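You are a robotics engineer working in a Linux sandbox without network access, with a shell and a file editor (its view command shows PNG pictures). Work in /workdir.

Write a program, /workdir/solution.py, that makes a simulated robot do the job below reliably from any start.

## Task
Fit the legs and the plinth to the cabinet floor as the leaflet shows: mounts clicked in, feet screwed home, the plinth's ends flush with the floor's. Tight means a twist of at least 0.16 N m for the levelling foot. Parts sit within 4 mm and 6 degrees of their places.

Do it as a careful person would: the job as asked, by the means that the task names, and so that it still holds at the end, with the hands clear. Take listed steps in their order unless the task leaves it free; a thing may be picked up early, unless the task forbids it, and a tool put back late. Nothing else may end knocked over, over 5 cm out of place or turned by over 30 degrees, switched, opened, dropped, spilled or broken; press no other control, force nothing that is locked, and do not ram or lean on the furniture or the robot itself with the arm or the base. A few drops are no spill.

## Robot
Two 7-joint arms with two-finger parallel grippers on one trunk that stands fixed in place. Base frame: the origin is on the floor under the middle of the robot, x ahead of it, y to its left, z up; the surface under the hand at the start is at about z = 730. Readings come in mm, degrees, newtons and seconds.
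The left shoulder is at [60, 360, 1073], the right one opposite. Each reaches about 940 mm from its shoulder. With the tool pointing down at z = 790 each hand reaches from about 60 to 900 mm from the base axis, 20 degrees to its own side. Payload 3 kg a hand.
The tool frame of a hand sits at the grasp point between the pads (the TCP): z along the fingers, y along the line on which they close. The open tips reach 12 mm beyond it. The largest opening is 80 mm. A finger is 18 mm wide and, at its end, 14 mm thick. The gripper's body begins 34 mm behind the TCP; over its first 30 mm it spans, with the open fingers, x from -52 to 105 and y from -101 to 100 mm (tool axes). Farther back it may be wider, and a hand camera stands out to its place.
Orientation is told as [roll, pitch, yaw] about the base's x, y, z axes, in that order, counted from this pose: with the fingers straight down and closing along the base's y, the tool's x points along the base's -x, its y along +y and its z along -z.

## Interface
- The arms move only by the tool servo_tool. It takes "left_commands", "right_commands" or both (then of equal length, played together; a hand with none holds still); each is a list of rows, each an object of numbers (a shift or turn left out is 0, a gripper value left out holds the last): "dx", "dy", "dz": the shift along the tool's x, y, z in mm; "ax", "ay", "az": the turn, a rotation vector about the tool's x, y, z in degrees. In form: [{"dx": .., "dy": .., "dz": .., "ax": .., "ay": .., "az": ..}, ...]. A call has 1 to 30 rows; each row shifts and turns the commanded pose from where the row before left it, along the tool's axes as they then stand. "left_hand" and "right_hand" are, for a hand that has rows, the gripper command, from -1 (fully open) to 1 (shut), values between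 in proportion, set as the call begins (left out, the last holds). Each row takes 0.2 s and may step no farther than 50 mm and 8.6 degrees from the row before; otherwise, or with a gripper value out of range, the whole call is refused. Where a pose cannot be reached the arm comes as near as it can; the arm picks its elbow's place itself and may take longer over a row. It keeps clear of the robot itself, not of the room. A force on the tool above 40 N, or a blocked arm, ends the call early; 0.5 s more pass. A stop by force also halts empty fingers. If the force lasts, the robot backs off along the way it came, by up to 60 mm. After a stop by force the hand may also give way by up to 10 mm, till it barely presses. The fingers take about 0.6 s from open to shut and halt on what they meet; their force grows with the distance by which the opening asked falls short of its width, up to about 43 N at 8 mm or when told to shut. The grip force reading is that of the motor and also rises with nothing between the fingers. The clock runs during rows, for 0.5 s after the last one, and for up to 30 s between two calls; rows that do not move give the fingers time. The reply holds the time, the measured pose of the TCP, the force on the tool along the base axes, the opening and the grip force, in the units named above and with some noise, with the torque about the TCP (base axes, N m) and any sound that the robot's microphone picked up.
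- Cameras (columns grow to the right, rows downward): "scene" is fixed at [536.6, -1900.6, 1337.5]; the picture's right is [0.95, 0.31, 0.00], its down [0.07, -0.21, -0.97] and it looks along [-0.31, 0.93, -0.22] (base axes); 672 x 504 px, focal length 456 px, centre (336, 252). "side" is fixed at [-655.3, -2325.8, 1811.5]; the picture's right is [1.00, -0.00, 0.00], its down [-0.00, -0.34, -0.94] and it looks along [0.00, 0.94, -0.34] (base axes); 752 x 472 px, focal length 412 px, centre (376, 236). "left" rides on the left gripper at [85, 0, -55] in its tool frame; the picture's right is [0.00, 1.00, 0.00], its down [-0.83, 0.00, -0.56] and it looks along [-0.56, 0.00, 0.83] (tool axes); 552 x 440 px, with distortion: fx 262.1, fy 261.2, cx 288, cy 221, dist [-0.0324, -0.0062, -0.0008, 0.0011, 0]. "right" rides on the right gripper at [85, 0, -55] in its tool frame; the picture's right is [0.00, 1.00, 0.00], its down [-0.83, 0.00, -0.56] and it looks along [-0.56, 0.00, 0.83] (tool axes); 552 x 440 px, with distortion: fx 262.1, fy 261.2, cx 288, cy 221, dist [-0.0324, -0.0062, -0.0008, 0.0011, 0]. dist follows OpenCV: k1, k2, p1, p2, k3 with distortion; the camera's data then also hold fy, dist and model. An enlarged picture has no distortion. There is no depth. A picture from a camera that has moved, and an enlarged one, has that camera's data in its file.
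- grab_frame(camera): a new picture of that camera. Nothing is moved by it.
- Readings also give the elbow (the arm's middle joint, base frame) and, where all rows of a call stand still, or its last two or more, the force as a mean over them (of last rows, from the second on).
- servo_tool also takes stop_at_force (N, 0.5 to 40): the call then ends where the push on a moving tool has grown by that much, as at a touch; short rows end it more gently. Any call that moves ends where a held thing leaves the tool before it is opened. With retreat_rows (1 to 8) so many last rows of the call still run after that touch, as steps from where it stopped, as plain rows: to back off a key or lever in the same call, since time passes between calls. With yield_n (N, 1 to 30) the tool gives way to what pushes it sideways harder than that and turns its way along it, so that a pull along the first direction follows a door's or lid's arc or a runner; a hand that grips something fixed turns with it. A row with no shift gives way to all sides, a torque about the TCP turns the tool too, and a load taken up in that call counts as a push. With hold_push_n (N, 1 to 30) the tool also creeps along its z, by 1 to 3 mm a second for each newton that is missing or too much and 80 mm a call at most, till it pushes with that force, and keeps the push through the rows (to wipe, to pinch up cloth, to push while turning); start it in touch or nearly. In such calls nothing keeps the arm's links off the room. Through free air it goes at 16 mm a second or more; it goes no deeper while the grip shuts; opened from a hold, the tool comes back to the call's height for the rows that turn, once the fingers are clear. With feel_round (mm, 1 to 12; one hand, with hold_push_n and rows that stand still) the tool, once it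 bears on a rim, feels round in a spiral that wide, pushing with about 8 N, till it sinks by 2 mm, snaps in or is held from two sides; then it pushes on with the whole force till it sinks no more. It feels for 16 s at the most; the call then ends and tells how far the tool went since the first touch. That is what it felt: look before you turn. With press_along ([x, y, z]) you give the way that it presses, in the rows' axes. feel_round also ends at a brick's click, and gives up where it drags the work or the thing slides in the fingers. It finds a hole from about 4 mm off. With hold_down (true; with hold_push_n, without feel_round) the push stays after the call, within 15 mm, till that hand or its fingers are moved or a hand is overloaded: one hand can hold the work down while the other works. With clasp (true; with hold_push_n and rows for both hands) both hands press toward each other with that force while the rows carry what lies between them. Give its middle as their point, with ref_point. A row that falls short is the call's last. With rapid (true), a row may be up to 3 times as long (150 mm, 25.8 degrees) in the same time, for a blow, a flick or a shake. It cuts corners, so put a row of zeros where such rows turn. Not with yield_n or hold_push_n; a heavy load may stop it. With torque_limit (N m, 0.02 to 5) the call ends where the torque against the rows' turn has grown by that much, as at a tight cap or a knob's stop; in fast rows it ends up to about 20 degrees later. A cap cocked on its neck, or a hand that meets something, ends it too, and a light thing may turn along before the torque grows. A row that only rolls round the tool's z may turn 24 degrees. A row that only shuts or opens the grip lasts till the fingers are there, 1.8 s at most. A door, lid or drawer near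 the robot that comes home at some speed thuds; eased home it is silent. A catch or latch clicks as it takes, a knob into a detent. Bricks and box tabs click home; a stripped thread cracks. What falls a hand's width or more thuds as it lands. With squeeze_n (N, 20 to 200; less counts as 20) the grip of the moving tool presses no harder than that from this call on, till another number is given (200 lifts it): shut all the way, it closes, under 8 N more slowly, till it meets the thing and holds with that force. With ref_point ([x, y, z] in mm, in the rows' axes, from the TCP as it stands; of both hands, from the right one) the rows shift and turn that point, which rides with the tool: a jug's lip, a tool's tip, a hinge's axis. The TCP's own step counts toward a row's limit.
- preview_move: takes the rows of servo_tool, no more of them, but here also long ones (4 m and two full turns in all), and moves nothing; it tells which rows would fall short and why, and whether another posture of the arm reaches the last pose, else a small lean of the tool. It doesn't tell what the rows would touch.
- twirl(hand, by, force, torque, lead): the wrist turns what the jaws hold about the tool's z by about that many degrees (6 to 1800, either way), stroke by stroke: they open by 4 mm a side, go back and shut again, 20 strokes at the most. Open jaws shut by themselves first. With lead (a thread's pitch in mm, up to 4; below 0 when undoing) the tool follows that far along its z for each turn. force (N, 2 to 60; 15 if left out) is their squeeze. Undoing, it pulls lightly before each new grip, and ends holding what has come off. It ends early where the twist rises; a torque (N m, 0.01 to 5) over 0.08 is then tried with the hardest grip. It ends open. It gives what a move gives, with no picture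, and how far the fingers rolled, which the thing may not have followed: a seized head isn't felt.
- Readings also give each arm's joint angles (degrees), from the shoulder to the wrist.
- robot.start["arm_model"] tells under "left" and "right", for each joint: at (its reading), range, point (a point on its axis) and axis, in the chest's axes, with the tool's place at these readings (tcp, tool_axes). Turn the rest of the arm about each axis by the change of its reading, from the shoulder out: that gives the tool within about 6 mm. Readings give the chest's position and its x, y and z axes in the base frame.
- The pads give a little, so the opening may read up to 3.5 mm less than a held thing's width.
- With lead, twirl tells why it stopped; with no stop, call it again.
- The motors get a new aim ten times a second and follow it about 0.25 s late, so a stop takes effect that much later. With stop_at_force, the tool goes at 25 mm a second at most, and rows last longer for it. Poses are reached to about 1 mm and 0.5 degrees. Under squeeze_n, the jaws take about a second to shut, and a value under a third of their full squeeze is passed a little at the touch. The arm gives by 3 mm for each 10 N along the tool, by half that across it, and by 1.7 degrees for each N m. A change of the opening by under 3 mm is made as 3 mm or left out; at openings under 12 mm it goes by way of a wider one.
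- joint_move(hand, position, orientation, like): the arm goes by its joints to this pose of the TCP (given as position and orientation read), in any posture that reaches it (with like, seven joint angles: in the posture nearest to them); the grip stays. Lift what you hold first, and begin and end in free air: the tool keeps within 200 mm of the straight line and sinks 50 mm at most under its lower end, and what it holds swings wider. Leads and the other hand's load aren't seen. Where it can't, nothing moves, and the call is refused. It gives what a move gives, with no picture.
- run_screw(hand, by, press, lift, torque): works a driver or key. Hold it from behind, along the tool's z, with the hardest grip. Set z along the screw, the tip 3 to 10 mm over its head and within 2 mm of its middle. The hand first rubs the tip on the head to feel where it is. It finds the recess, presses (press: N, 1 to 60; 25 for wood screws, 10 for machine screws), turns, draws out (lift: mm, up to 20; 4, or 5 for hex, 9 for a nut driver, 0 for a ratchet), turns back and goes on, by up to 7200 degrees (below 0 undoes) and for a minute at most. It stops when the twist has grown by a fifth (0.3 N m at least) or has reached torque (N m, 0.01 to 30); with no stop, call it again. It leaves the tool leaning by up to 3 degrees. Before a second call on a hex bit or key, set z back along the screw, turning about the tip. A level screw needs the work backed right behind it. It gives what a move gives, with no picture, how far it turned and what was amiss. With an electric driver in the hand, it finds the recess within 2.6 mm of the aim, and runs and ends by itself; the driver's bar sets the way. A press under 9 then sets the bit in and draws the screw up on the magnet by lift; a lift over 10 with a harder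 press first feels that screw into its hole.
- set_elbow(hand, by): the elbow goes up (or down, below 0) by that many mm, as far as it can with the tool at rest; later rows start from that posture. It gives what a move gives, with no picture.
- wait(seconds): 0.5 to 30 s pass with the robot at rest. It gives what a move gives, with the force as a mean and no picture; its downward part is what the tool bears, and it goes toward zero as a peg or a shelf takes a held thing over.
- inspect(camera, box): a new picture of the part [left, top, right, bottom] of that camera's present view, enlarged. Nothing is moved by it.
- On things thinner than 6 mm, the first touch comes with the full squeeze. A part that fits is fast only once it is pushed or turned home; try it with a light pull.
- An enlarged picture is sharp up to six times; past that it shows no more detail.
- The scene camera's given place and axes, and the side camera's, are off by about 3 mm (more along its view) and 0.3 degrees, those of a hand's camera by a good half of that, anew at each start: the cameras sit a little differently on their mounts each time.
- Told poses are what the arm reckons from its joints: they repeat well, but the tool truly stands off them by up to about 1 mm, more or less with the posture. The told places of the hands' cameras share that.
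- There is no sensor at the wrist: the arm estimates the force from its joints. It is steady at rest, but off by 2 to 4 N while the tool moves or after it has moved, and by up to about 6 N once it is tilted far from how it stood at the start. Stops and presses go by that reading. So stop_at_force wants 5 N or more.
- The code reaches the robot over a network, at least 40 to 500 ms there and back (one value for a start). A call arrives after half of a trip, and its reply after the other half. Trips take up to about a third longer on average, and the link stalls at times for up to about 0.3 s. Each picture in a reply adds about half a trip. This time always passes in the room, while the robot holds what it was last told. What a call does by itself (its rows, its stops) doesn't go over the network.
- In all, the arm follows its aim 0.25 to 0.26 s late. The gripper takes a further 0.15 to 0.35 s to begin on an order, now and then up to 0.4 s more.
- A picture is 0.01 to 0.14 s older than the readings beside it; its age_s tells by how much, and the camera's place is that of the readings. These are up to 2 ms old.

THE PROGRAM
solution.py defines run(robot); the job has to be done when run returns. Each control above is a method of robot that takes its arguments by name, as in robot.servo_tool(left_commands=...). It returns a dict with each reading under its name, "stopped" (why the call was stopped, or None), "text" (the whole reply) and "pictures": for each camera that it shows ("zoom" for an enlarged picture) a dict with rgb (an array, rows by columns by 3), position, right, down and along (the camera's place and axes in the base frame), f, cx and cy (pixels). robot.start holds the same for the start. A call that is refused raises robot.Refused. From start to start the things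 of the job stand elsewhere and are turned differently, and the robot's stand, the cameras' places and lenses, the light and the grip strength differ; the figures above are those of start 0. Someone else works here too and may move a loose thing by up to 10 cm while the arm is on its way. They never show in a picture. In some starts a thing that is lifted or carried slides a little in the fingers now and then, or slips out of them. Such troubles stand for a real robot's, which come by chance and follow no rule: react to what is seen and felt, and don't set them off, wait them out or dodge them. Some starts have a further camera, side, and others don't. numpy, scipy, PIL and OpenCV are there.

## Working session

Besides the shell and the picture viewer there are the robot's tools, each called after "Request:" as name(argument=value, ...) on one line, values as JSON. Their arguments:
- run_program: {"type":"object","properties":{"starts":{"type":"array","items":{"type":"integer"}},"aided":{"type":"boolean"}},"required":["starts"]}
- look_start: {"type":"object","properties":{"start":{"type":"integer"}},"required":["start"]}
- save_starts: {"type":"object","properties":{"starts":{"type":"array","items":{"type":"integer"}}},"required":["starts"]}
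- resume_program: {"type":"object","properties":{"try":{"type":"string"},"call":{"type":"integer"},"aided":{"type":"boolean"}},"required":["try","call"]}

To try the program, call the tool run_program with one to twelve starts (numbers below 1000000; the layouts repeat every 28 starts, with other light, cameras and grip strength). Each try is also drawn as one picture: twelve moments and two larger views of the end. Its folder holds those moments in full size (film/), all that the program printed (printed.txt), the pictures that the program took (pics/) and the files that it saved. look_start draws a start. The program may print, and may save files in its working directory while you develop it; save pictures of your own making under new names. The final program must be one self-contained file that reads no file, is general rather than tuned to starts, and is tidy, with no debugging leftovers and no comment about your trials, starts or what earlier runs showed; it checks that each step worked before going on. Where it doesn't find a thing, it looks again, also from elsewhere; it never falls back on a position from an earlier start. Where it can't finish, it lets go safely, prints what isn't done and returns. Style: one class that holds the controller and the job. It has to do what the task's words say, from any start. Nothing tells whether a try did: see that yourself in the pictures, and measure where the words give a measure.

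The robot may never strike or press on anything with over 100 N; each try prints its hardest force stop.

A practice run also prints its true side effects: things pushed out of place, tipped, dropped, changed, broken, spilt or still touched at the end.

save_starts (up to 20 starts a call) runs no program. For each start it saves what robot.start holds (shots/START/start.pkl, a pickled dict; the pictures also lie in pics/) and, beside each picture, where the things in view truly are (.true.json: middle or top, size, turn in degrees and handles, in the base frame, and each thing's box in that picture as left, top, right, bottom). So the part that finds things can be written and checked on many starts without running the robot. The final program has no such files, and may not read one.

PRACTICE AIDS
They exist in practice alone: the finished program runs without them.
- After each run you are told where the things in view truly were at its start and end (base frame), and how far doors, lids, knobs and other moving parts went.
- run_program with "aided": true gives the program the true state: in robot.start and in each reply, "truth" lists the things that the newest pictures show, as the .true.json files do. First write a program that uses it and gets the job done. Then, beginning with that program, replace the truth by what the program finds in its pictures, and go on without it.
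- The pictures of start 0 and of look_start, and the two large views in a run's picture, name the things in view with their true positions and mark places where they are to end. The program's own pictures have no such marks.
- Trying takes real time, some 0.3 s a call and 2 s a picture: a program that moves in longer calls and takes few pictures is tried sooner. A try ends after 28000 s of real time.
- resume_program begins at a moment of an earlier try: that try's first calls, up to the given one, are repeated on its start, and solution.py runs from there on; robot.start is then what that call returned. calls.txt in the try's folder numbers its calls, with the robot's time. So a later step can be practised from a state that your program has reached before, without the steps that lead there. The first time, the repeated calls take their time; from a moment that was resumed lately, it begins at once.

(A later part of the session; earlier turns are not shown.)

```bash
cd /workdir && cat dev/p3_find.py dev/p4_plan.py
```

```text
# ---------------------------------------------------------------- finding things

CELL, LAYER = 2.0, 4.0
GRID_X, GRID_Y = np.arange(-60, 1360, CELL), np.arange(-1040, 1040, CELL)


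def cells(points):
    """Row and column of the grid under each point."""
    index = np.round((np.atleast_2d(points)[:, :2] - [GRID_X[0], GRID_Y[0]]) / CELL).astype(int)
    return tuple(index.clip(0, [len(GRID_X) - 1, len(GRID_Y) - 1]).T)


def zone(centre, x0, x1, y0, y1):
    """The cells of the grid, short of its borders, within a rectangle that is counted from a centre."""
    x, y = GRID_X[:, None] - centre[0], GRID_Y - centre[1]
    return (x > x0) & (x < x1) & (y > y0) & (y < y1) & (np.abs(GRID_X[:, None] - 650) < 470) & (np.abs(GRID_Y) < 780)


def footprint(corners, grow=0):
    """The cells of the grid under a convex body."""
    out = np.zeros((len(GRID_X), len(GRID_Y)), np.uint8)
    outline = cv2.convexHull(np.int32(np.c_[cells(corners)[::-1]]))
    cv2.fillConvexPoly(out, outline, 1)
    cv2.polylines(out, [outline], True, 1, 1 + grow)
    return out > 0


def placed(things):
    return [(SHAPES[thing.kind], thing.pose) for thing in things]


def corners(thing):
    return apply(thing.pose, SHAPES[thing.kind].corners)


def middle(thing):
    return apply(thing.pose, SHAPES[thing.kind].middle)


def apart(first, second):
    """The level distance between two points."""
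    return float(np.hypot(first[0] - second[0], first[1] - second[1]))


def resting(kind, rotation, spot, level):
    """The pose of a thing that lies turned like this with its middle over a spot."""
    body = SHAPES[kind]
    return pose(rotation, np.r_[spot[:2] - (rotation @ body.middle)[:2], level - (body.corners @ rotation[2]).min()])


def uprighted(kind, at):
    """A pose that leans only by the error of its fit, set straight."""
    if lean(at) > 5:
        return at
    rotation, centre = turn(Z, heading(at[:3, 0])), SHAPES[kind].middle
    return pose(rotation, apply(at, centre) - rotation @ centre)


def clear_pixels(view, bodies):
    """How much each pixel counts: nothing where the hand or these bodies are, little where it looks aslant."""
    covered = np.zeros(view.rgb.shape[:2], np.uint8)
    for body, at in view.blockers + bodies:
        for solid in body.solids:
            cv2.fillConvexPoly(covered, cv2.convexHull(np.int32(project(view, apply(at, solid.corners)))), 1)
    clear = cv2.erode(1 - covered, np.ones((7, 7), np.uint8), borderValue=0)
    pixels = np.dstack([*np.meshgrid(*map(np.arange, view.size)), np.ones(clear.shape)])
    steepness = -unit(pixels @ np.linalg.inv(view.lens).T) @ view.pose[2, :3]
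    return np.float32(clear * np.clip((steepness - 0.55) / 0.3, 0, 1))


def laid_flat(view, image, box, height):
    """An image drawn onto a level plane, over a box (two slices) of the grid."""
    xs, ys = GRID_X[box[0]], GRID_Y[box[1]]
    plane = np.c_[CELL * Y, CELL * X, [xs[0], ys[0], height] - view.pose[:3, 3]]
    return cv2.warpPerspective(image, view.lens @ view.pose[:3, :3].T @ plane, (len(ys), len(xs)),
                               flags=cv2.INTER_LINEAR | cv2.WARP_INVERSE_MAP)


def edge_layers(views, covers):
    """A function that gives, for each level plane above the table, the edges on which the views agree there.

    An edge is stored as the cosine and sine of twice its direction, so that crossing edges cancel.
    """
    images = [(view, np.log(view.rgb.astype(np.float32) + 14), clear_pixels(view, covers)) for view in views]

    @lru_cache(maxsize=None)
    def layer(index):
        total = np.zeros((3, len(GRID_X), len(GRID_Y)), np.float32)
        for view, image, clear in images:
            (top, bottom), (left, right) = cells(view.pose[:3, 3] + [[-640], [640]])
            box = np.s_[top:bottom + 1, left:right + 1]
            flat, weight = (laid_flat(view, item, box, TABLE + index * LAYER) for item in (image, clear))
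            gx, gy = cv2.Sobel(flat, -1, 0, 1), cv2.Sobel(flat, -1, 1, 0)
            xx, yy, xy = (cv2.GaussianBlur(cv2.transform(item, np.ones((1, 3))), (0, 0), 0.7)
                          for item in (gx * gx, gy * gy, gx * gy))
            gain = weight / (cv2.dilate(xx + yy, np.ones((3, 3))) + 0.15)
            total[(slice(None), *box)] += (yy - xx) * gain, -2 * xy * gain, weight
        return total[:2] / (total[2] + 0.2)

    return layer


def match_from_above(layer, kind, at, box):
    """How well a thing's edges, as seen from above, are there when it is shifted to each cell of a box."""
    body, up = SHAPES[kind], at[2, :3]
    facing, other = (normals @ up > 0.03 for normals in (body.faces, body.others))
    index = np.flatnonzero(np.where(body.outline_only, facing ^ other, facing | other)
                           & (np.abs(body.tangents @ up) < 0.86) & (apply(at, body.points)[:, 2] < TABLE + 120))
    index = index[~hidden(body.solids, body.points[index], 1e5 * up)][::2]
    points, tangents = apply(at, body.points[index]), body.tangents[index] @ at[:3, :3].T
    doubled = 2 * np.arctan2(tangents[:, 1], tangents[:, 0])
    marks = np.c_[np.cos(doubled), np.sin(doubled)]
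    marks -= marks.mean(0) * (1 if kind in NEEDED else 0.5)
    marks = np.float32(marks / np.sqrt(len(marks) * np.square(marks).sum()))
    rows, columns = box
    total = np.zeros((rows.stop - rows.start, columns.stop - columns.start), np.float32)
    for (i, j, k), mark in zip(np.round((points - TABLE * Z) / [CELL, CELL, LAYER]).astype(int), marks):
        window = layer(k)[:, rows.start + i:rows.stop + i, columns.start + j:columns.stop + j]
        total += mark[0] * window[0] + mark[1] * window[1]
    return total


def candidates(layer, kind, area, level, count, rests=None):
    """The best few places and poses for a kind of thing that rests on a level within an area of the grid."""
    box = ndimage.find_objects(area.astype(int))[0]
    best, chosen, poses = np.zeros(area[box].shape, np.float32), np.zeros(area[box].shape, int), []
    for rotation, period, step, weight in RESTS[kind][:rests]:
        for yaw in np.arange(0, period, step):
            poses.append(resting(kind, turn(Z, yaw) @ rotation, np.zeros(2), level))
            score = weight * match_from_above(layer, kind, poses[-1], box) * area[box]
            chosen[score > best] = len(poses) - 1
            best = np.maximum(best, score)
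    peaks = np.argwhere((best == ndimage.maximum_filter(best, 25)) & (best > 0.1))
    things = [Record(kind=kind, score=best[i, j], pegs_known=False, moves=0,
                     pose=shifted(poses[chosen[i, j]], [GRID_X[box[0]][i], GRID_Y[box[1]][j], 0])) for i, j in peaks]
    return sorted(things, key=lambda thing: -thing.score)[:count]


def find_fixture(layer, views, kind, area, level):
    """The one thing of a large kind within an area, or None."""
    things = candidates(layer, kind, area, level, 4)
    slack, reaches = [0.01, 0.01, 1, 2, 2, 0.3], (4, 3, 3)
    if kind == "plinth":
        things = [Record(kind=kind, score=thing.score, pose=thing.pose @ pose(position=across * X))
                  for thing in things[:2] for across in range(-12, 13, 3)]
    if kind == "leaflet":
        slack, reaches = [1, 6, 3, 15, 25, 2], (24, 16, 12, 8, 6, 4, 3)
    for thing in things:
        thing.pose = fit_pose(views, SHAPES[kind], thing.pose, slack, reaches)
        thing.score *= edge_score(views, SHAPES[kind], thing.pose)
    return max((thing for thing in things if thing.score > 0.08), key=lambda thing: thing.score, default=None)


def find_parts(views, wanted, grounds, covers, doubts):
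    """So many loose parts of each kind. Grounds: area, level and how many ways to lie. Doubts: false finds so far."""
    layer, things = edge_layers(views, covers), []
    found = [thing for kind in wanted if wanted[kind] for area, level, rests in grounds
             for thing in candidates(layer, kind, area, level, 12, rests)]
    for thing in found:
        thing.score *= 0.8 ** sum(kind == thing.kind and apart(spot, middle(thing)) < 15 for kind, spot in doubts)
    for thing in sorted(found, key=lambda thing: -thing.score):
        if len(things) < sum(wanted.values()) + 8 and all(apart(middle(thing), middle(other)) > 34 for other in things):
            things.append(thing)
    for thing in things:
        at = fit_pose(views, SHAPES[thing.kind], thing.pose, [1, 1, 8, 3, 3, 1], (5, 4, 3, 3))
        thing.pose = uprighted(thing.kind, at)
        thing.score *= np.sqrt(edge_score(views, SHAPES[thing.kind], at))
    things.sort(key=lambda thing: -thing.score)
    return [thing for kind, count in wanted.items()
            for thing in [thing for thing in things if thing.kind == kind and thing.score > 0.11][:count]]


def best_fit(views, kind, starts, slack, axes=np.eye(3), enough=0.8):
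    """The best pose that the fits from these starts give, and its score."""
    best = starts[0], 0.0
    for start in starts:
        at = fit_pose(views, SHAPES[kind], start, slack, (6, 4, 3, 2, 2, 1.2, 0.8, 0.6), axes)
        best = max(best, (at, edge_score(views, SHAPES[kind], at)), key=lambda fit: fit[1])
        if best[1] > enough:
            break
    return best


# ---------------------------------------------------------------- room for the hand

MARGINS = {14: 0.0, 8: 0.5, 4: 1.5, 2: 4.0}

# Where a part may be gripped: a point, the closing line (None: any across its axis), the width and a cost.
GRIPS = {
    "mount": [((0, 0, z), axis, width, cost) for z, width, cost in ((14.5, 30, 0), (1.5, 52, 5)) for axis in (X, Y)],
    "clip": [((0, 0, 9), Y, 37.4, 0), ((13.4, 0, 9), X, 64, 5)],
    "leg": [((0, 0, 66), None, 29, 0), ((0, 0, 48), None, 29, 0.7), ((0, 0, 32), None, 29, 1.5)],
    "foot": [((0, 0, 8), None, 46, 0)],
    "plinth": [((0, y, 69), X, 10, abs(y) / 20) for y in range(-120, 121, 20)],
}


def box_points(boxes, spacing):
    clouds = []
    for box in boxes:
        steps = [np.linspace(low, high, int((high - low) / spacing) + 2) for low, high in box.reshape(3, 2)]
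        grid = np.stack(np.meshgrid(*steps), -1).reshape(-1, 3)
        clouds.append(grid[((grid == box[::2]) | (grid == box[1::2])).any(1)])
    return np.vstack(clouds)


@lru_cache(maxsize=None)
def finger_points(gap):
    return box_points(finger_boxes(gap), 4)


PALM = np.vstack([box_points(PALM_BOXES, 8)] + [np.c_[circle(46), np.full(32, z)] for z in range(-200, -105, 10)])
BOWL = np.array([turn(Z, yaw) @ turn(Y, dip) @ X for dip in range(0, 91, 10) for yaw in range(0, 360, 10 + dip // 3)])


def wrist_centre(tool, shoulder):
    """Where the forearm ends: beside the tool's axis, on the side of the shoulder."""
    hub = tool[:3, 3] - 207 * tool[:3, 2]
    return hub + 88 * unit(shoulder - hub - (shoulder - hub) @ tool[:3, 2] * tool[:3, 2])


def arm_points(tool, shoulder):
    """Points on the hand behind the fingers, on the wrist and under the end of the forearm."""
    wrist = wrist_centre(tool, shoulder)
    inward = unit(unit(shoulder - wrist) + 0.15 * Z)
    across = unit(np.cross(tool[:3, 2], inward))
    centres = wrist + np.array([-45 * across, 0 * across, 45 * across, 60 * inward, 120 * inward])
    return np.vstack([apply(tool, PALM), (centres[:, None] + 56 * BOWL).reshape(-1, 3)])


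def height_maps(centre, bodies):
    """The height of all that stands on the table, and the same grown sideways by each margin.

    Beyond the workplace round the centre, the room counts as taken.
    """
    heights = np.where(np.abs(GRID_Y - centre[1]) > 600, TABLE + 240, TABLE) + 700 * (GRID_X[:, None] > centre[0] + 400)
    heights = heights.astype(np.float32)
    for body, at in bodies:
        for solid in body.solids:
            points = apply(at, solid.corners)
            rows, columns = cells(points)
            box = np.s_[rows.min():rows.max() + 1, columns.min():columns.max() + 1]
            top = np.full(heights[box].shape, points[:, 2].max())
            for normal, offset in zip(solid.normals @ at[:3, :3].T, solid.offsets):
                if normal[2] > 0.2:
                    rest = offset + normal @ at[:3, 3] - normal[0] * GRID_X[box[0], None] - normal[1] * GRID_Y[box[1]]
                    top = np.minimum(top, rest / normal[2])
            heights[box] = np.maximum(heights[box], top * footprint(points)[box])
    discs = {margin: cv2.getStructuringElement(cv2.MORPH_ELLIPSE, (margin + 1, margin + 1)) for margin in MARGINS}
    return {0: heights, **{margin: cv2.dilate(heights, disc) for margin, disc in discs.items()}}


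def crowding(room, points):
    """The cost of the margin that these points keep from everything; endless if they keep none."""
    under = cells(points)
    return next((cost for margin, cost in MARGINS.items() if (points[:, 2] > room[margin][under] + 1).all()), np.inf)


def closing_lines(thing, axis):
    """The directions, either way round, in which the fingers may close on a part."""
    rotation = thing.pose[:3, :3]
    if axis is not None:
        lines = [rotation @ axis, -rotation @ axis]
    else:
        level = unit(np.cross(rotation[:, 2], Z)) if 1 < lean(thing.pose) < 179 else rotation[:, 0]
        lines = [turn(rotation[:, 2], degrees) @ level for degrees in range(0, 360, 15)]
    return [line for line in lines if abs(line[2]) < 0.55]


def grasps(thing, most_slant):
    """The ways to grip a part with the tool at most that far off its axis. Back: the way out."""
    up = thing.pose[:3, 2]
    for point, axis, width, cost in GRIPS[thing.kind]:
        for closing in closing_lines(thing, axis):
            back = unit(Z - closing[2] * closing)
            coaxial = np.degrees(np.arctan2(np.cross(back, up) @ closing, back @ up))
            for pitch in wrapped(coaxial, 7.5) + np.arange(-60, 61, 7.5):
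                along = turn(closing, pitch) @ -back
                slant = np.degrees(np.arccos(np.clip(-along @ up, -1, 1)))
                if slant <= most_slant:
                    tool = pose(np.c_[np.cross(closing, along), closing, along], apply(thing.pose, point))
                    yield Record(tool=tool, back=back, width=width, cost=cost + 0.03 * slant + 4 * abs(closing[2]))


def grips_cleanly(thing, tool, grasp):
    """Whether the hand comes down round a part, and closes, without touching it anywhere but at the grip."""
    points = np.vstack([finger_points(grasp.width + 2), finger_points(min(grasp.width + 14, 80)), PALM[PALM[:, 2] > -60]])
    local = inverse(thing.pose)
    points = apply(local @ tool, points[np.linalg.norm(points, axis=1) < 90])
    return not hidden(SHAPES[thing.kind].solids, points, 1e5 * local[:3, :3] @ grasp.back, grow=0.8).any()
```

```bash
cd /workdir && sed -n 1,400p dev/p5_ctrl.py
```

```text
# ---------------------------------------------------------------- the job

CRUISE = TABLE + 220
PARKED = {hand: tool_pose([330, 560 * SIDE[hand], 1120], -80 * SIDE[hand]) for hand in HANDS}
SURVEY = [(480, 450, 70, False), (480, 150, 70, False), (725, 150, 100, True), (725, 450, 100, True)]

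# For each part: how far above home it meets its seat's rim, the push that it needs, how far the tool may slant.
FITS = {"mount": (10.6, 30, 16), "clip": (21.0, 30, 16), "leg": (21.0, 8, 31), "foot": (13.0, 6, 1)}
# How many degrees each part may be turned in the fingers, about the tool's axes.
PLAY = {"mount": (1.5, 5, 2), "clip": (0.05, 5, 0.05), "leg": (1.5, 5, 6), "foot": (1.5, 5, 0.01), "plinth": (0.3, 5, 0.3)}
FOOT_TWIST, FOOT_PITCH = 0.25, 3
STIFFNESS = 2.4  # N for each mm that the arm's aim lies under a tool that bears on something
SPREAD = 0.11  # mm that the tool gives away from the shoulder for each N that it presses down with


class Fitter:
    """Drives the two arms and does the job. A step that goes wrong raises RuntimeError and is tried afresh."""

    def __init__(self, robot):
        self.robot = robot
        self.reading = robot.start
        chest = np.array(robot.start["chest position"], float)
        self.shoulder = {hand: chest + robot.start["arm_model"][hand]["point"][0] for hand in HANDS}
        self.wide = {hand: make_view(robot.start["pictures"][hand]) for hand in HANDS}
        self.aim = {hand: self.tool(hand) for hand in HANDS}
        self.hand = "left"
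        self.floor = self.plinth = self.stand = self.held = None
        self.fixtures, self.loose, self.doubts, self.setbacks, self.sounds = [], [], [], [], ""
        self.fitted = [{} for _ in SEATS]
        self.surveys, self.upset = 0, True

    # ------------------------------------------------------------ moving the working hand

    def command(self, name, **arguments):
        """Calls a control, listens and returns why it was stopped. After a pop, any mount may have come loose."""
        self.reading = getattr(self.robot, name)(**arguments)
        sounds = str(self.reading.get("heard", ""))
        self.sounds += sounds
        for stack in self.fitted:
            if "pop" in sounds and "mount" in stack:
                stack["mount"].fast = False
        dbg_reply(self, name, arguments)  #DBG
        return self.reading["stopped"]

    def tool(self, hand=None):
        hand = hand or self.hand
        angles = Rotation.from_euler("xyz", self.reading[hand + "_orientation"], degrees=True)
        return pose(angles.as_matrix() @ DOWN, self.reading[hand + "_position"])

    def gap(self, hand=None):
        return self.reading[(hand or self.hand) + "_finger_gap"]

    def force(self):
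        return np.array(self.reading[self.hand + "_ft_force"])

    def wrist_yaw(self, hand, tool):
        """The tool's yaw, counted the way round that the wrist can turn, and the angle left to the wrist's stops."""
        midway = heading(tool[:3, 3] - self.shoulder[hand]) - 45 * SIDE[hand]
        off = wrapped(yaw_and_tilt(tool)[0] - midway)
        return midway + off, 164 - abs(off)

    def path(self, goals, step=45.0, turn_step=7.5):
        """The poses on straight lines from the present aim through the goals."""
        poses = [self.aim[self.hand]]
        for goal in goals:
            start = poses[-1]
            (yaw0, _), (yaw1, _) = self.wrist_yaw(self.hand, start), self.wrist_yaw(self.hand, goal)
            tilt0, tilt1 = yaw_and_tilt(start)[1], yaw_and_tilt(goal)[1]
            swing = wrapped(yaw1 - yaw0) if abs(wrapped(yaw1 - yaw0)) < 8 else yaw1 - yaw0
            count = int(max(distance(start, goal) / step, np.hypot(swing, np.linalg.norm(tilt1 - tilt0)) / turn_step)) + 1
            poses += [tool_pose(start[:3, 3] + share * (goal - start)[:3, 3], yaw0 + share * swing,
                                tilt0 + share * (tilt1 - tilt0)) for share in np.arange(1, count + 1) / count]
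        return poses

    def rows(self, poses):
        """The steps from pose to pose. They are taken to a tenth only, so each makes up for the rounding of the last."""
        rows, at = [], poses[0]
        for goal in poses[1:]:
            step = inverse(at) @ goal
            values = np.round(np.r_[step[:3, 3], turn_between(np.eye(4), step)], 1)
            rows.append(dict(zip(ROW_KEYS, values.tolist())))
            at = at @ pose(turn(values[3:], 1), values[:3])
        return {self.hand + "_commands": rows}

    def servo(self, poses, opening=None, touching=False, **options):
        """Plays the poses and keeps track of the arm's aim, which rows count from; it is never told."""
        if opening is not None:
            options[self.hand + "_hand"] = float(np.clip(1 - opening / 40, -1, 1))
        stopped = self.command("servo_tool", **self.rows(poses), **options)
        tool = self.tool()
        aim = min(poses, key=lambda each: distance(each, tool)) if stopped else poses[-1]
        miss, twist = (tool - aim)[:3, 3], turn_between(aim, tool)
        if stopped or "hold_push_n" in options:
            sunk = self.force()[2] / STIFFNESS if self.force()[2] > 5 else 0
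            aim = shifted(aim, miss * (np.abs(miss) > [4, 4, 0]) - sunk * Z)
        elif not touching:
            rotation = turn(twist, 1 if np.linalg.norm(twist) > 0.9 else 0.2) @ aim[:3, :3]
            aim = pose(rotation, aim[:3, 3] + miss * np.where(np.abs(miss) > 1.2, 1, 0.25))
        self.aim[self.hand] = aim
        return stopped

    def move(self, *goals, step=45.0, opening=None):
        """Goes through the poses in straight lines, and once more to the last if it has missed that."""
        for route in (goals, goals[-1:]):
            poses = self.path(route, step)
            for first in range(0, len(poses) - 1, 30):
                stopped = self.servo(poses[first:first + 31], opening)
                if stopped or np.linalg.norm(self.force()) > 20:
                    self.setbacks.append(goals[-1])
                    raise RuntimeError(f"the hand met something: {stopped}")
            if distance(self.tool(), goals[-1]) < 2.5 and angle(self.tool(), goals[-1]) < 2:
                return
        if distance(self.tool(), goals[-1]) > 8 or angle(self.tool(), goals[-1]) > 5:
            self.setbacks.append(goals[-1])
            raise RuntimeError("the arm fell short")

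    def rise(self, by, **options):
        self.move(shifted(self.aim[self.hand], by * Z), **options)

    def lower(self, goal, step=2.0):
        """Goes down till it touches; returns how far above the goal that is."""
        step = max(step, distance(self.aim[self.hand], goal) / 29)
        self.servo(self.path([goal], step), touching=True, stop_at_force=8)
        return self.tool()[2, 3] - goal[2, 3]

    def bear_down(self, force, gap=0.0):
        """Closes a gap and loads the tool. The joints give outward under a load, so the aim goes inward as it sinks."""
        touch = shifted(self.aim[self.hand], -gap * Z)
        inward = unit((self.shoulder[self.hand] - touch[:3, 3]) * [1, 1, 0])
        loaded = shifted(touch, min(force, 22) * (SPREAD * inward - Z / STIFFNESS))
        self.servo(self.path([touch, loaded, loaded], 1.2), touching=True)

    def press(self, force, rows=8):
        aim = self.aim[self.hand]
        self.servo([aim] * (rows + 1), hold_push_n=force, press_along=(-aim[2, :3]).tolist())

    def ease(self):
        """Takes the load off the tool."""
        self.servo(self.path([pose(self.aim[self.hand][:3, :3], self.tool()[:3, 3])], 5), touching=True)

    def set_fingers(self, opening):
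        self.servo([self.aim[self.hand]] * 7, opening, touching=True)

    def hover(self, goal, within):
        """Comes straight down to a pose. A sideways step ends up to half a mm off, so it tries till one ends right."""
        for attempt in range(30):
            self.move(shifted(goal, turn(Z, 137 * attempt) @ [2.5, 0, 4]), shifted(goal, 4 * Z), goal, step=3)
            if apart(goal[:3, 3], self.tool()[:3, 3]) < within + 0.005 * attempt:
                break
        dbg(f"  hover {attempt} miss {np.round((goal - self.tool())[:3, 3], 2)} {np.round(turn_between(self.tool(), goal), 2)}")  #DBG

    def travel(self, hand, goal, opening=None):
        """Takes a hand to a pose, after parking the other."""
        other = OTHER[hand]
        if distance(self.aim[other], PARKED[other]) > 30:
            self.go_over(other, PARKED[other], 80)
        self.go_over(hand, goal, opening)

    def go_over(self, hand, goal, opening=None):
        """Makes a hand the working one and takes it up, over everything and down to a pose."""
        self.hand, start = hand, self.aim[hand]
        if distance(start, goal) < 25 and angle(start, goal) < 20:
            return self.move(goal, opening=opening)
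        room, held = self.floor and self.room(), self.held if self.held and self.held.hand == hand else None
        for height, depth in ((CRUISE, None), (CRUISE, 470), (CRUISE + 110, None), (CRUISE + 110, 470)):
            route = [shifted(end, max(height - end[2, 3], 0) * Z) for end in (start, goal)]
            if depth:
                route[1:1] = [tool_pose([depth, *end[1:3, 3]], yaw_and_tilt(end)[0]) for end in route]
            poses = self.path(route, 30)[len(self.path(route[:1], 30)):]
            if room and any(self.crowding(room, hand, tool, 80, held) > MARGINS[8] for tool in poses):
                dbg("  route crowded")  #DBG
                continue
            poses = self.path(route + [goal], 150, 25)
            text = self.robot.preview_move(**self.rows(poses[:31]))["text"]
            if "short" not in text:
                return self.move(*route, goal, opening=opening)
            dbg(f"  route {ps(goal)} {text[:300]}")  #DBG
        self.setbacks.append(goal)
        raise RuntimeError("no free way for the hand")

    # ------------------------------------------------------------ looking

    def look(self, target=None, span=None, hand=None):
        """A picture by a hand's camera: the whole, or enlarged to that span round a target."""
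        hand = hand or self.hand
        if target is None:
            view = make_view(self.robot.grab_frame(camera=hand)["pictures"][hand])
        else:
            wide = self.wide[hand]
            wide.pose = self.tool(hand) @ CAMERA
            depth = max(apply(inverse(wide.pose), target)[2], 40)
            size = np.clip(span * wide.lens[1, 1] / depth / wide.size[1], 1 / 6, 1) * wide.size
            corner = np.clip(project(wide, target)[0] - size / 2, 0, wide.size - size)
            box = [int(round(value)) for value in (*corner, *(corner + size))]
            view = make_view(self.robot.inspect(camera=hand, box=box)["pictures"]["zoom"])
        view.blockers = [(box_body(np.vstack([finger_boxes(self.gap(each)), PALM_BOXES[:1]])), self.tool(each))
                         for each in sorted({hand, self.hand})]
        return view

    def survey(self):
        """Finds all things on the table, from other viewpoints each time."""
        views, shift = [], np.array([[0, 0, 0], [-45, 55, 0], [25, -55, 0]])[self.surveys % 3]
        self.surveys += 1
        for hand in sorted(HANDS, key=lambda hand: hand != self.hand):
            for x, y, slope, facing_back in SURVEY:
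                self.travel(hand, viewpoint([x, y * SIDE[hand], TABLE] + shift, 450, slope, 0, facing_back), 80)
                views.append(self.look())
        if not self.floor:
            self.find_fixtures(views)
        elif not self.plinth.in_clips:
            self.plinth.pose = (self.find_plinth(edge_layers(views, []), views, self.floor) or self.plinth).pose
        centre, fitted = middle(self.floor), self.assembly()
        grounds = [(self.workplace(), TABLE + 1, None)]
        for board in self.fixtures[1:]:
            under = footprint(corners(board))
            grounds += [(under, TABLE + 7, 1), (under, corners(board)[:, 2].max(), None)]
        covers = placed([self.plinth, self.fixtures[0]] + fitted)
        bare = zone(centre, -75, 75, -135, 135)
        for thing in fitted:
            bare &= ~footprint(corners(thing), 8)
        grounds.append((bare, FLOOR_TOP, None))
        wanted = {kind: count - sum(thing.kind == kind for thing in fitted) for kind, count in NEEDED.items()}
        before, self.loose = self.loose, find_parts(views, wanted, grounds, covers, self.doubts)
        for index, thing in enumerate(self.loose):
            self.loose[index] = next((old for old in before if old.kind == thing.kind and abs(lean(old.pose) - lean(thing.pose)) < 15
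                                      and apart(middle(old), middle(thing)) < 6), thing)
        dbg_things(self)  #DBG

    def workplace(self):
        """The cells of the table round the floor."""
        return zone(middle(self.floor), -380, 385, -560, 560) & ~footprint(corners(self.fixtures[0]), 10)

    def find_fixtures(self, views):
        """Finds the floor, the leaflet, the plinth and the boards that hold parts."""
        layer = edge_layers(views, [])
        floor = find_fixture(layer, views, "floor", zone((0, 0), 350, 900, -450, 450), FLOOR_TOP - 8)
        leaflet = floor and find_fixture(layer, views, "leaflet", zone(middle(floor), 150, 400, -600, 600), TABLE + 2)
        plinth = leaflet and self.find_plinth(layer, views, floor)
        if not plinth:
            raise RuntimeError("the floor, the leaflet or the plinth wasn't seen")
        area = zone(middle(floor), -380, 385, -560, 560) & ~footprint(corners(leaflet), 10) & ~footprint(corners(floor), 30)
        boards = [find_fixture(layer, views, kind, area, TABLE) for kind in ("mount board", "leg board")]
        self.floor, self.plinth, self.stand = floor, plinth, plinth.pose
        plinth.in_clips = plinth.seen = False
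        self.fixtures = [leaflet] + [board for board in boards if board]
        for thing, height in zip([floor, *self.fixtures[1:]], (FLOOR_TOP, TABLE, TABLE)):
            thing.pose[2, 3] = height

    def find_plinth(self, layer, views, floor):
        area = zone(middle(floor), -300, 300, -300, 300) & ~footprint(corners(floor), 30)
        return find_fixture(layer, views, "plinth", area, TABLE + 6)

    def examine(self, thing):
        """Fits a loose part's pose in an enlarged picture, trying all the ways that it may lie."""
        kind, view = thing.kind, self.look(middle(thing), 115)
        view.blockers += placed([other for other in self.standing() if other is not thing and other.kind != "leaflet"])
        upright = lean(thing.pose) < 5
        starts = [thing.pose @ pose(turn(Z, spin)) for spin in (range(0, 90, 15) if kind == "leg" else [0])]
        at, score = best_fit([view], kind, starts, [0.5, 0.5, 10, 4, 4, 1.5] if upright else [8, 8, 10, 4, 4, 2], enough=0.9)
        dbg_fit(view, "examine", kind, at, score, thing.pose)  #DBG
        if score < SURE[kind]:
            level = corners(thing)[:, 2].min()
            starts = [resting(kind, turn(Z, yaw) @ rotation, middle(thing), level)
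                      for rotation, period, step, _ in RESTS[kind] for yaw in np.arange(0, period, min(2 * step, period))]
            other = best_fit([view], kind, starts, [6, 6, 12, 6, 6, 2], enough=0.9)
            dbg_fit(view, "examine-all", kind, *other, thing.pose)  #DBG
            if other[1] > score + 0.08:
                (at, score), thing.pegs_known = other, False
        if score < SEEN[kind]:
            self.doubts.append((kind, middle(thing)))
            self.setbacks.append(self.tool())
            self.loose = [other for other in self.loose if other is not thing]
            raise RuntimeError(f"a {kind} isn't where it was")
        thing.pose = uprighted(kind, at)
        self.settle(thing, view)

    def settle(self, thing, view):
        """Takes the camera's error of depth out of a part's pose: it rests on the table or a board, or in a hole."""
        ground = height_maps(middle(self.floor), placed([self.floor] + self.fixtures[1:]))[0][cells(middle(thing))][0]
        levels = np.array([TABLE] if ground == TABLE else [TABLE + 7 * (lean(thing.pose) < 5), ground])
        misses = levels - corners(thing)[:, 2].min()
        miss, ray = misses[np.abs(misses).argmin()], middle(thing) - view.pose[:3, 3]
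        if abs(miss) < 4.5:
            thing.pose = shifted(thing.pose, miss * ray / ray[2])

    def see_held(self, view):
        """Fits the held part's pose in the hand; it may have slid."""
        held, tool = self.held, self.tool()
        slides = (0, 0), (0, 3), (0, -3), (0, 7), (4, 0), (-4, 0), (8, 0), (-8, 0), (0, -7), (0, 13)
        starts = [tool @ shifted(held.grip, [dx, 0, dz]) for dx, dz in slides]
        starts += [tool @ pose(turn(Y, swing)) @ held.grip for swing in (12, -12, 25, -25)]
        at, score = best_fit([view], held.kind, starts, [*PLAY[held.kind], 4, 2, 4], tool[:3, :3], 0.88)
        dbg_fit(view, "held", held.kind, at, score, starts[0])  #DBG
        if score < SEEN[held.kind]:
            raise RuntimeError(f"the {held.kind} isn't in the hand as it should be")
        held.grip = inverse(tool) @ at

    def see_pegs(self):
        """Shows the held mount, side on, to the parked hand's camera, to tell which way its pegs run."""
        held, other = self.held, OTHER[self.hand]
        eye = PARKED[other] @ CAMERA
        ahead = unit(eye[:3, 2] * [1, 1, 0])
        for away in (450, 400, 500):
            spot = eye[:3, 3] + away * ahead - 200 * Z
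            tools = [pose(turn(np.cross(ahead, Z), -20) @ turn(Z, heading(ahead) + spin), spot) @ inverse(held.grip)
                     for spin in range(0, 360, 90)]
            self.travel(self.hand, min(tools, key=lambda tool: self.strain(self.hand, tool) + 0.01 * angle(tool, self.tool())))
            self.check_grip()
            view, expected = self.look(spot, 100, other), self.tool() @ held.grip
            starts = [shifted(expected @ pose(turn(Z, spin)), dz * Z) for dz in (0, -6, 6) for spin in (0, 90)]
            at, score = best_fit([view], "mount", starts, [3, 3, 3, 5, 5, 5], enough=0.75)
            at = at if angle(at, expected) < 45 else at @ pose(turn(Z, -90))
            along, across = (edge_score([view], PEGS, at @ pose(turn(Z, spin))) for spin in (0, 90))
            dbg_fit(view, f"pegs {along:.2f} {across:.2f}", "mount", at @ pose(turn(Z, 90 * (across > along))), score, expected)  #DBG
            if abs(along - across) > 0.25 and max(along, across) > 0.45:
                held.grip, held.pegs_known = held.grip @ pose(turn(Z, 90 * (across > along))), True
                return
        raise RuntimeError("the mount's pegs weren't seen")

    # ------------------------------------------------------------ planning

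    def assembly(self):
        return [thing for seat in self.fitted for thing in seat.values()]

    def standing(self):
        things = [self.floor, self.plinth] + self.fixtures + self.loose + self.assembly()
        return [thing for thing in things if thing is not self.held]

    def room(self, without=(), extra=()):
        things = [thing for thing in self.standing() if not any(thing is other for other in without)]
        return height_maps(middle(self.floor), placed(things + list(extra)) + [(JIG, self.floor.pose), (STAND, self.stand)])

    def crowding(self, room, hand, tool, gap, held=None):
        points = [arm_points(tool, self.shoulder[hand]) - 2 * Z, apply(tool, finger_points(min(gap, 80)))]
        if held:
            points.append(apply(tool @ held.grip, SHAPES[held.kind].skin))
        return crowding(room, np.vstack(points))

    def strain(self, hand, tool):
        """The cost of a pose for the arm: endless out of reach, and raised where things went wrong before."""
        stretch = np.linalg.norm(wrist_centre(tool, self.shoulder[hand]) - self.shoulder[hand])
        spare = self.wrist_yaw(hand, tool)[1] if 255 < stretch < 716 else 0
        if spare < 15:
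            return np.inf
        setbacks = sum(apart(tool[:3, 3], other[:3, 3]) < 40 and angle(tool, other) < 25 for other in self.setbacks)
        return (max(stretch - 680, 0) / 25 + max(330 - stretch, 0) / 50 + max(90 - spare, 0) / 100
                + 0.02 * (180 - lean(tool)) + 1.5 * setbacks)

    def placing(self, room, hand, grip, width, targets, like=None):
        """The cost and the best of the target poses for a part that the hand holds with this grip."""
        tools = [target @ inverse(grip) for target in targets]
        costs = [self.strain(hand, tool) + (0 if like is None else 0.03 * angle(like, tool) + 0.02 * distance(like, tool))
                 for tool in tools]
        best = np.inf, None
        for index in np.argsort(costs):
            if costs[index] >= best[0]:
                break
            cost = costs[index] + self.crowding(room, hand, tools[index], width + 10)
            best = min(best, (cost, targets[index]), key=lambda option: option[0])
        return best

    def plan(self, thing, targets, most_slant, like=None, room=None):
        """The best way to grip a part so that it can be put in one of the target poses, or None."""
        room = room or self.room([thing])
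        options = [(grasp.cost + self.strain(hand, grasp.tool) + 0.3 * (hand != self.hand)
                    + (0 if like is None else 0.03 * angle(like, grasp.tool)), hand, grasp)
                   for grasp in grasps(thing, most_slant) for hand in HANDS]
        best, least, since = None, np.inf, 0
        for cost, hand, grasp in sorted(options, key=lambda option: option[0]):
            if cost >= least or since > 30:
                break
            for rise in (0, 3, 6, 8.5, 11.5):
                tool = shifted(grasp.tool, rise * grasp.back)
                way = [shifted(tool, out * grasp.back) for out in ((0, 20, 40, 60) if grasp.back[2] < 0.998 else (0,))]
                total = cost + 0.02 * rise ** 2 + max(self.crowding(room, hand, each, grasp.width + 14) for each in way)
                if total < least and grips_cleanly(thing, tool, grasp):
                    total += self.placing(room, hand, inverse(tool) @ thing.pose, grasp.width, targets)[0] if targets else 0
                    since += best is not None
                    if total < least:
                        least, best = total, Record(cost=total, thing=thing, hand=hand, tool=tool, back=grasp.back,
                                                    width=grasp.width)
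        return best

    def free_spots(self, thing, hands):
        """Places on the open table, in easy reach of these hands, to set a part down."""
        free = ndimage.distance_transform_edt(self.room([thing])[0] <= TABLE) * CELL
        near = {hand: np.hypot(GRID_X[:, None] - at[0], GRID_Y - at[1]) for hand, at in self.shoulder.items()}
        easy = {hand: (away > 350) & (away < 740) for hand, away in near.items()}
        usable = zone(middle(self.floor), -325, 100, -510, 510) & (free > 45) & np.any([easy[hand] for hand in hands], 0)
        worth = (np.minimum(free, 85) + 12 * (easy["left"] & easy["right"]) + 0.01 * GRID_X[:, None]
                 - 0.02 * np.abs(GRID_Y - middle(thing)[1])) * usable
        spots = []
        while len(spots) < 6 and worth.max() > 0:
            row, column = np.unravel_index(worth.argmax(), worth.shape)
            spots.append(np.array([GRID_X[row], GRID_Y[column]]))
            worth[np.hypot(GRID_X[:, None] - spots[-1][0], GRID_Y - spots[-1][1]) < 70] = 0
        return spots
```

```bash
cd /workdir && sed -n 401,760p dev/p5_ctrl.py
```

```text
    def homes(self, kind, seat):
        """The poses in which a part sits right on a seat."""
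        place = self.floor.pose @ pose(position=(*SEATS[seat], 0))
        if "mount" in self.fitted[seat]:
            place = pose(place[:3, :3], self.fitted[seat]["mount"].pose[:3, 3])
        height, yaws = {"mount": (0, (90, 270)), "clip": (PLATE, (180,)), "leg": (PLATE, range(0, 360, 90)),
                        "foot": (PLATE + LEG_LENGTH, range(0, 360, 15))}[kind]
        return [place @ pose(turn(Z, yaw), height * Z) for yaw in yaws]

    # ------------------------------------------------------------ handling parts

    def check_grip(self):
        if abs(self.gap() - self.held.width + 1) > 4.5:
            raise RuntimeError(f"the {self.held.kind} isn't between the fingers")

    def pick(self, plan, targets, most_slant):
        """Looks at a part from close by and takes it up. False if the look leaves no way to take it."""
        thing = plan.thing
        for _ in range(3):
            dbg_plan(plan)  #DBG
            self.travel(plan.hand, shifted(plan.tool, 65 * plan.back), 80)
            self.examine(thing)
            before, plan = plan, self.plan(thing, targets, most_slant, like=plan.tool)
            if not plan:
                return False
            if plan.hand == before.hand and angle(plan.tool, before.tool) < 25:
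                break
        self.take(plan)
        return True

    def grip(self, plan):
        """Comes down round a thing and shuts the fingers on it."""
        thing = plan.thing
        self.travel(plan.hand, shifted(plan.tool, 65 * plan.back), plan.width + 14)
        above = max(corners(thing)[:, 2].max() - plan.tool[2, 3] + 22, 30)
        self.move(shifted(plan.tool, above * plan.back), step=10)
        if not any(self.lower(plan.tool, step=5) < 1.5 for _ in range(2)):
            self.setbacks.append(plan.tool)
            raise RuntimeError(f"the fingers met something on the way to a {thing.kind}")
        self.set_fingers(0)
        self.held, thing.grip, thing.width, thing.hand = thing, inverse(plan.tool) @ thing.pose, plan.width, plan.hand
        self.check_grip()

    def take(self, plan):
        """Grips a loose thing and lifts it."""
        self.loose = [other for other in self.loose if other is not plan.thing]
        self.grip(plan)
        self.rise(40, step=10)
        self.check_grip()

    def bring(self, targets, height, aside=0.0):
        """Carries the held part over the best of its target poses, which it returns.

        To clear the camera's view it stays aside by that much, or higher up where the arm doesn't reach so far.
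        """
        held, room = self.held, self.room()
        like = self.tool() if min(apart(self.tool()[:3, 3], target[:3, 3]) for target in targets) < 70 else None
        target = self.placing(room, self.hand, held.grip, held.width, targets, like)[1]
        if target is None:
            raise RuntimeError(f"the hand has no room to put the {held.kind} in place")
        tool = target @ inverse(held.grip)
        stops = [shifted(tool, (height + 1.3 * (aside - away)) * Z - away * unit(tool[:3, 0] * [1, 1, 0]))
                 for away in (aside, aside / 2, 0)]
        self.travel(self.hand, next((stop for stop in stops if self.strain(self.hand, stop) < np.inf), stops[-1]))
        self.check_grip()
        return target

    def release(self):
        """Opens the fingers and lifts them off."""
        self.ease()
        self.set_fingers(self.held.width + 10)
        self.held = None
        self.rise(65, step=15)

    def set_down(self, targets):
        """Sets the held part down on the table."""
        held = self.held
        self.bring(targets, 50)
        self.see_held(self.look(apply(self.tool() @ held.grip, SHAPES[held.kind].middle), 115))
        goal = self.bring(targets, 40) @ inverse(held.grip)
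        self.move(shifted(goal, 8 * Z), step=10)
        self.lower(shifted(goal, -6 * Z))
        held.pose, held.moves = self.tool() @ held.grip, held.moves + 1
        self.loose.append(held)
        self.release()
        self.examine(held)

    def table_poses(self, thing, hands, rotation=np.eye(3)):
        return [resting(thing.kind, turn(Z, yaw) @ rotation, spot, TABLE)
                for spot in self.free_spots(thing, hands) for yaw in range(0, 360, 30)]

    def fetch(self, thing, hands=HANDS):
        """Sets a part down in the clear, in reach of these hands and as upright as one move allows."""
        for rotation, *_ in sorted(RESTS[thing.kind], key=lambda rest: lean(rest[0])):
            if lean(rotation) < lean(thing.pose) + 10:
                targets = self.table_poses(thing, hands, rotation)
                plan = targets and self.plan(thing, targets, 180)
                if plan:
                    if self.pick(plan, targets, 180):
                        self.set_down(targets)
                    return True
        return False

    def make_way(self, things, hands=HANDS):
        """Fetches one of these parts, or else a neighbour that is in the hand's way."""
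        neighbours = [other for other in self.loose if any(0 < apart(middle(other), middle(thing)) < 150 for thing in things)]
        options = [(thing, hands) for thing in things] + [(thing, HANDS) for thing in things + neighbours]
        if not any(self.fetch(*option) for option in sorted(options, key=lambda option: option[0].moves // 2)):
            raise RuntimeError("no part that is needed can be gripped")

    def recover(self):
        """Gets the hand clear and empty. A part that is in its seat stays there; any other is put back or down."""
        self.hand = self.held.hand if self.held else self.hand
        held, self.held = self.held if self.gap() > 4 else None, None
        self.aim[self.hand] = shifted(self.tool(), -max(self.force()[2], 0) / STIFFNESS * Z)
        self.ease()
        if held and not any(held is thing for thing in self.assembly()):
            self.rise(max(CRUISE - self.tool()[2, 3], 0), step=20)
            held.pose = self.tool() @ held.grip
            if held is self.plinth:
                held.pose, held.in_clips, ends = self.stand, False, [held.taken]
            else:
                ends = [tool_pose([*spot, TABLE + 20], yaw_and_tilt(self.tool())[0]) for spot in self.free_spots(held, [self.hand])]
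            for end in ends[:1]:
                self.travel(self.hand, shifted(end, 90 * Z))
                self.lower(shifted(end, -6 * Z))
        if held:
            self.set_fingers(self.gap() + 12)
        self.rise(max(CRUISE - self.tool()[2, 3], 0), step=20)

    # ------------------------------------------------------------ fitting

    def support(self, seat):
        """The thing that takes the held part on this seat."""
        stack = self.fitted[seat]
        return {"mount": self.floor, "foot": stack.get("leg")}.get(self.held.kind, stack.get("mount"))

    def see_support(self, view, under, above):
        """Fits the pose of the floor or of a fitted part, which another thing in a pose partly hides; None if unseen."""
        view.blockers += [above] + placed(thing for thing in self.assembly() if thing is not under)
        starts = [shifted(under.pose, [dx, dy, 0]) for dx, dy in ((0, 0), (4, 0), (-4, 0), (0, 4), (0, -4))]
        slack = [0.05, 0.05, 0.3, 3, 3, 3] if under is self.floor else [0.3, 0.3, 0.5, 3, 3, 3]
        at, score = best_fit([view], under.kind, starts, slack, enough=SURE[under.kind])
        dbg_fit(view, "seat", under.kind, at, score, under.pose)  #DBG
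        return at if score > SEEN[under.kind] else None

    def sight(self, seat):
        """Sees the held part and its seat in one picture, so that the camera's errors cancel; returns the home."""
        held, under = self.held, self.support(seat)
        for _ in range(3):
            home = self.bring(self.homes(held.kind, seat), FITS[held.kind][0] + 35, 30)
            rim = home[:3, 3] + (21 * Z if under.kind == "mount" else 0)
            part = apply(self.tool() @ held.grip, SHAPES[held.kind].middle * (held.kind != "leg"))
            view, grip = self.look((rim + part) / 2, 125), held.grip
            self.see_held(view)
            if distance(grip, held.grip) < 6 and angle(grip, held.grip) < 7:
                break
        at = self.see_support(view, under, (SHAPES[held.kind], self.tool() @ held.grip))
        if at is None:
            raise RuntimeError(f"the seat for a {held.kind} wasn't seen")
        return shifted(home, apply(at @ inverse(under.pose), rim) - rim)

    def side_viewpoints(self, target, under):
        """Poses from which the idle hand sees a point from low down, across the working hand's line of sight."""
        other, room, options = OTHER[self.hand], self.room(), []
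        sight = unit(self.tool()[:3, 0] * [1, 1, 0])
        blockers = placed(thing for thing in self.standing() if thing is not under and thing is not self.floor)
        blockers.append((box_body(PALM_BOXES), self.tool()))
        points = target + np.c_[np.tile(circle(18, sides=6), (2, 1)), np.repeat([-8, 8], 6)]
        for slope, bearing, away in product((10, 17, 25), range(0, 360, 15), (320, 390)):
            tool, toward = viewpoint(target, away, slope, bearing), turn(Z, bearing) @ X
            aslant, inward = abs(toward @ sight), toward[1] * SIDE[self.hand]
            if aslant < 0.72 and inward > 0.2 and self.strain(other, tool) < np.inf:
                covered = blocked(Record(pose=tool @ CAMERA, blockers=blockers), points).mean()
                options.append((self.strain(other, tool) + 10 * covered + 3 * aslant + slope / 20 + away / 200 - inward, tool))
        options.sort(key=lambda option: option[0])
        return (tool for _, tool in options if self.crowding(room, other, tool, 80) == 0)

    def post_idle_hand(self, tool):
        """Takes the idle hand to a pose while the working hand stays where it is."""
        hand = self.hand
        try:
            self.go_over(OTHER[hand], tool, 80)
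        finally:
            self.hand = hand

    def way_home(self, view, under, home):
        """The held part's pose in a picture and the way from there to its home; None if either isn't seen."""
        held, tool = self.held, self.tool()
        across, slack = unit(np.cross(Z, view.pose[:3, 2])), [*PLAY[held.kind], 2, 2, 2]
        starts = [shifted(tool @ held.grip, aside * across) for aside in (0, 2.3, -2.3, 4.6, -4.6)]
        part = best_fit([view], held.kind, starts, slack, tool[:3, :3])[0]
        part, score = best_fit([view], held.kind, [part], slack, tool[:3, :3])
        dbg_fit(view, "line", held.kind, part, score, tool @ held.grip)  #DBG
        at = self.see_support(view, under, (SHAPES[held.kind], part)) if score > SURE[held.kind] - 0.1 else None
        return None if at is None else (part, apply(at @ inverse(under.pose), home) - part[:3, 3])

    def line_up(self, seat):
        """The way home for the part that hovers over a seat, seen by the idle hand from the side and by its own."""
        held, under = self.held, self.support(seat)
        home = self.homes(held.kind, seat)[0][:3, 3]
        rim = home + (21 * Z if under.kind == "mount" else 0)
        own = self.look(rim, 110)
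        self.see_held(own)
        front = self.way_home(own, under, home)
        for tool in islice(self.side_viewpoints(rim, under), 0, 12, 4):
            self.post_idle_hand(tool)
            view = self.look(rim, 75, OTHER[self.hand])
            side = self.way_home(view, under, home)
            if side:
                break
            self.setbacks.append(tool)
        else:
            raise RuntimeError(f"the {held.kind} and its seat weren't seen from the side")
        rays = [unit(rim - each.pose[:3, 3]) for each in (own, view)]
        lines = [unit(np.cross(Z, ray)) for ray in rays]
        lines.append(np.cross(rays[1], lines[1]))
        shares = [lines[0] @ (front or side)[1] * bool(front), lines[1] @ side[1], lines[2] @ side[1]]
        held.grip[:3, :3] = self.tool()[:3, :3].T @ side[0][:3, :3]
        return np.linalg.solve(lines, shares)

    def enter(self, home):
        """Brings the held part down onto or into its seat. True if it has gone in."""
        kind = self.held.kind
        rim, push, _ = FITS[kind]
        goal = home @ inverse(self.held.grip)
        self.hover(shifted(goal, (rim + 5) * Z), 0.17 if kind == "clip" else 0.3)
        self.sounds = ""
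        if kind == "clip":
            self.bear_down(push, self.tool()[2, 3] - goal[2, 3] - rim)
            dbg(f"bear {np.round((self.tool() @ self.held.grip - home)[:3, 3], 2)} {self.force()}")  #DBG
            self.press(push)
        else:
            any(self.lower(shifted(goal, -4 * Z), 1) < rim + 7 for _ in range(2))
        self.check_grip()
        dbg(f"enter {kind} {np.round((self.tool() @ self.held.grip - home)[:3, 3], 2)} (rim {rim}) {self.force()}")  #DBG
        if self.tool()[2, 3] < goal[2, 3] + rim - 3.5:
            return True
        self.ease()
        self.rise(5)
        return False

    def insert(self, seat):
        """Gets the held part into its seat and returns its home. A part that has caught on the rim is never pulled off."""
        kind = self.held.kind
        rim, home = FITS[kind][0], self.sight(seat)
        self.move(*(shifted(home @ inverse(self.held.grip), (rim + height) * Z) for height in (16, 6)), step=10)
        if kind != "clip" and self.enter(home):
            return home
        for attempt in range(5):
            way = self.line_up(seat)
            dbg(f"way {np.round(way + rim * Z, 2)}")  #DBG
            if attempt and way[2] + rim > -2:
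                self.lower(shifted(self.aim[self.hand], -10 * Z), 1)
                return home
            home = pose(home[:3, :3], (self.tool() @ self.held.grip)[:3, 3] + way)
            if self.enter(home):
                return home
        raise RuntimeError(f"the {kind} found no way in")

    def screw_home(self):
        """Screws the held foot in; True if it has come tight."""
        for _ in range(5):
            stopped = self.command("twirl", hand=self.hand, by=720, force=20, torque=FOOT_TWIST, lead=FOOT_PITCH)
            self.aim[self.hand] = self.tool()
            if stopped:
                return "torque" in stopped
        return False

    def drive(self, stack):
        """Pushes or screws the held part home, and with it the mount under it, and lets go."""
        held, mount = self.held, stack["mount"]
        push = FITS[held.kind][1] if mount.fast else FITS["mount"][1]
        if self.force()[2] < 10:
            self.bear_down(push)
        self.press(push, 10)
        if not mount.fast and "snap" not in self.sounds:
            self.servo(self.path([shifted(self.aim[self.hand], -3 * Z)] * 4, 1), touching=True)
        dbg(f"pressed {np.round((self.tool() @ held.grip - held.pose)[:3, 3], 2)} {self.force()} {self.sounds}")  #DBG
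        mount.fast = mount.fast or "snap" in self.sounds or held is not mount or held.tries > 0
        if not held.fast and held.kind == "foot":
            self.ease()
            held.fast = self.screw_home()
            dbg(f"screwed {np.round((self.tool() @ held.grip - held.pose)[:3, 3], 2)}")  #DBG
        held.tries += 1
        self.release()

    def secure(self, stack):
        """Looks whether the newest part on a seat sits right. One that is high or not fast is driven home again."""
        thing = list(stack.values())[-1]
        kind, tool = thing.kind, thing.pose @ inverse(thing.grip)
        if kind == "foot" and thing.hand == self.hand and apart(tool[:3, 3], self.tool()[:3, 3]) < 10:
            tool = tool_pose(tool[:3, 3], yaw_and_tilt(self.tool())[0])
        for height in (65, 95):
            self.travel(thing.hand, shifted(tool, height * Z), 80 if height > 65 else thing.width + 10)
            view = self.look(middle(thing), 115)
            view.blockers += placed(other for other in [self.floor] + self.assembly() if other is not thing)
            starts = [shifted(thing.pose, dz * Z) for dz in (0, 4, 8, 13, 19)]
            at, score = best_fit([view], kind, starts, [1, 1, 2, 0.6, 0.6, 6], enough=SURE[kind])
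            dbg_fit(view, "fitted", kind, at, score, thing.pose)  #DBG
            if score > SEEN[kind] and apart(at[:3, 3], thing.pose[:3, 3]) < 3:
                break
        else:
            del stack[kind]
            raise RuntimeError(f"a {kind} isn't in its seat")
        high = at[2, 3] - thing.pose[2, 3]
        thing.seen = high < 2.5
        if not (thing.seen and all(part.fast for part in stack.values())):
            thing.fast, thing.seen, self.sounds = thing.fast and (thing.seen or kind in ("clip", "leg")), False, ""
            home, thing.pose = thing.pose, shifted(thing.pose, max(high, 0) * Z)
            try:
                self.grip(Record(thing=thing, hand=thing.hand, tool=shifted(tool, max(high, 0) * Z), back=Z, width=thing.width))
            finally:
                thing.pose = home
            self.drive(stack)

    def fit_part(self, kind):
        """One try to fit the next part of a kind, or to bring one to where it can be taken."""
        seats = [seat for seat in (FRONT if kind == "clip" else range(len(SEATS))) if kind not in self.fitted[seat]]
        homes, slant = self.homes(kind, seats[0]), FITS[kind][2]
        things = [thing for thing in self.loose if thing.kind == kind]
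        if not things:
            raise RuntimeError(f"no {kind} was seen")
        in_the_way = [thing for thing in self.loose if apart(middle(thing), homes[0][:3, 3]) < 65 and thing.kind != kind]
        if in_the_way:
            return self.make_way(in_the_way)

        def targets(thing):
            return homes + [home @ pose(turn(Z, 90)) for home in homes if kind == "mount" and not thing.pegs_known]

        plans = [plan for plan in (self.plan(thing, targets(thing), slant) for thing in things) if plan]
        if not plans:
            hands = [hand for hand in HANDS if apart(self.shoulder[hand], homes[0][:3, 3]) < 785]
            return self.make_way(things, hands or HANDS)
        plan = min(plans, key=lambda plan: plan.cost)
        thing = plan.thing
        if not self.pick(plan, targets(thing), slant):
            return
        if kind == "mount" and not thing.pegs_known:
            self.see_pegs()
        room = self.room()
        costs = {seat: self.placing(room, self.hand, thing.grip, thing.width, self.homes(kind, seat))[0] for seat in seats}
        seat = min(seats, key=lambda seat: costs[seat] + (seat in FRONT))
        if costs[seat] == np.inf:
            return self.set_down(self.table_poses(thing, [self.hand]))
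        thing.pose, thing.fast, thing.seen, thing.tries = self.insert(seat), kind in ("clip", "leg"), False, 0
        self.fitted[seat][kind] = thing
        self.drive(self.fitted[seat])

    def bring_near(self):
        """Fetches one leg or foot that the hands couldn't take once the legs stand in the way. False if there is none."""
        later = [Record(kind=kind, pose=self.homes(kind, seat)[0]) for kind in ("leg", "foot") for seat in range(len(SEATS))]
        room = self.room(self.loose, later)
        plans = [(thing, self.plan(thing, [], FITS[thing.kind][2], room=room)) for thing in self.loose if thing.moves < 2]
        awkward = [thing for thing, plan in plans if not plan or plan.cost > 3]
        dbg(f"awkward {[(t.kind, np.round(middle(t)).tolist(), p and round(p.cost, 1)) for t, p in plans if not p or p.cost > 2]}")  #DBG
        awkward.sort(key=lambda thing: (thing.kind != "leg", middle(thing)[0]))
        return any(self.fetch(thing) for thing in awkward)
```

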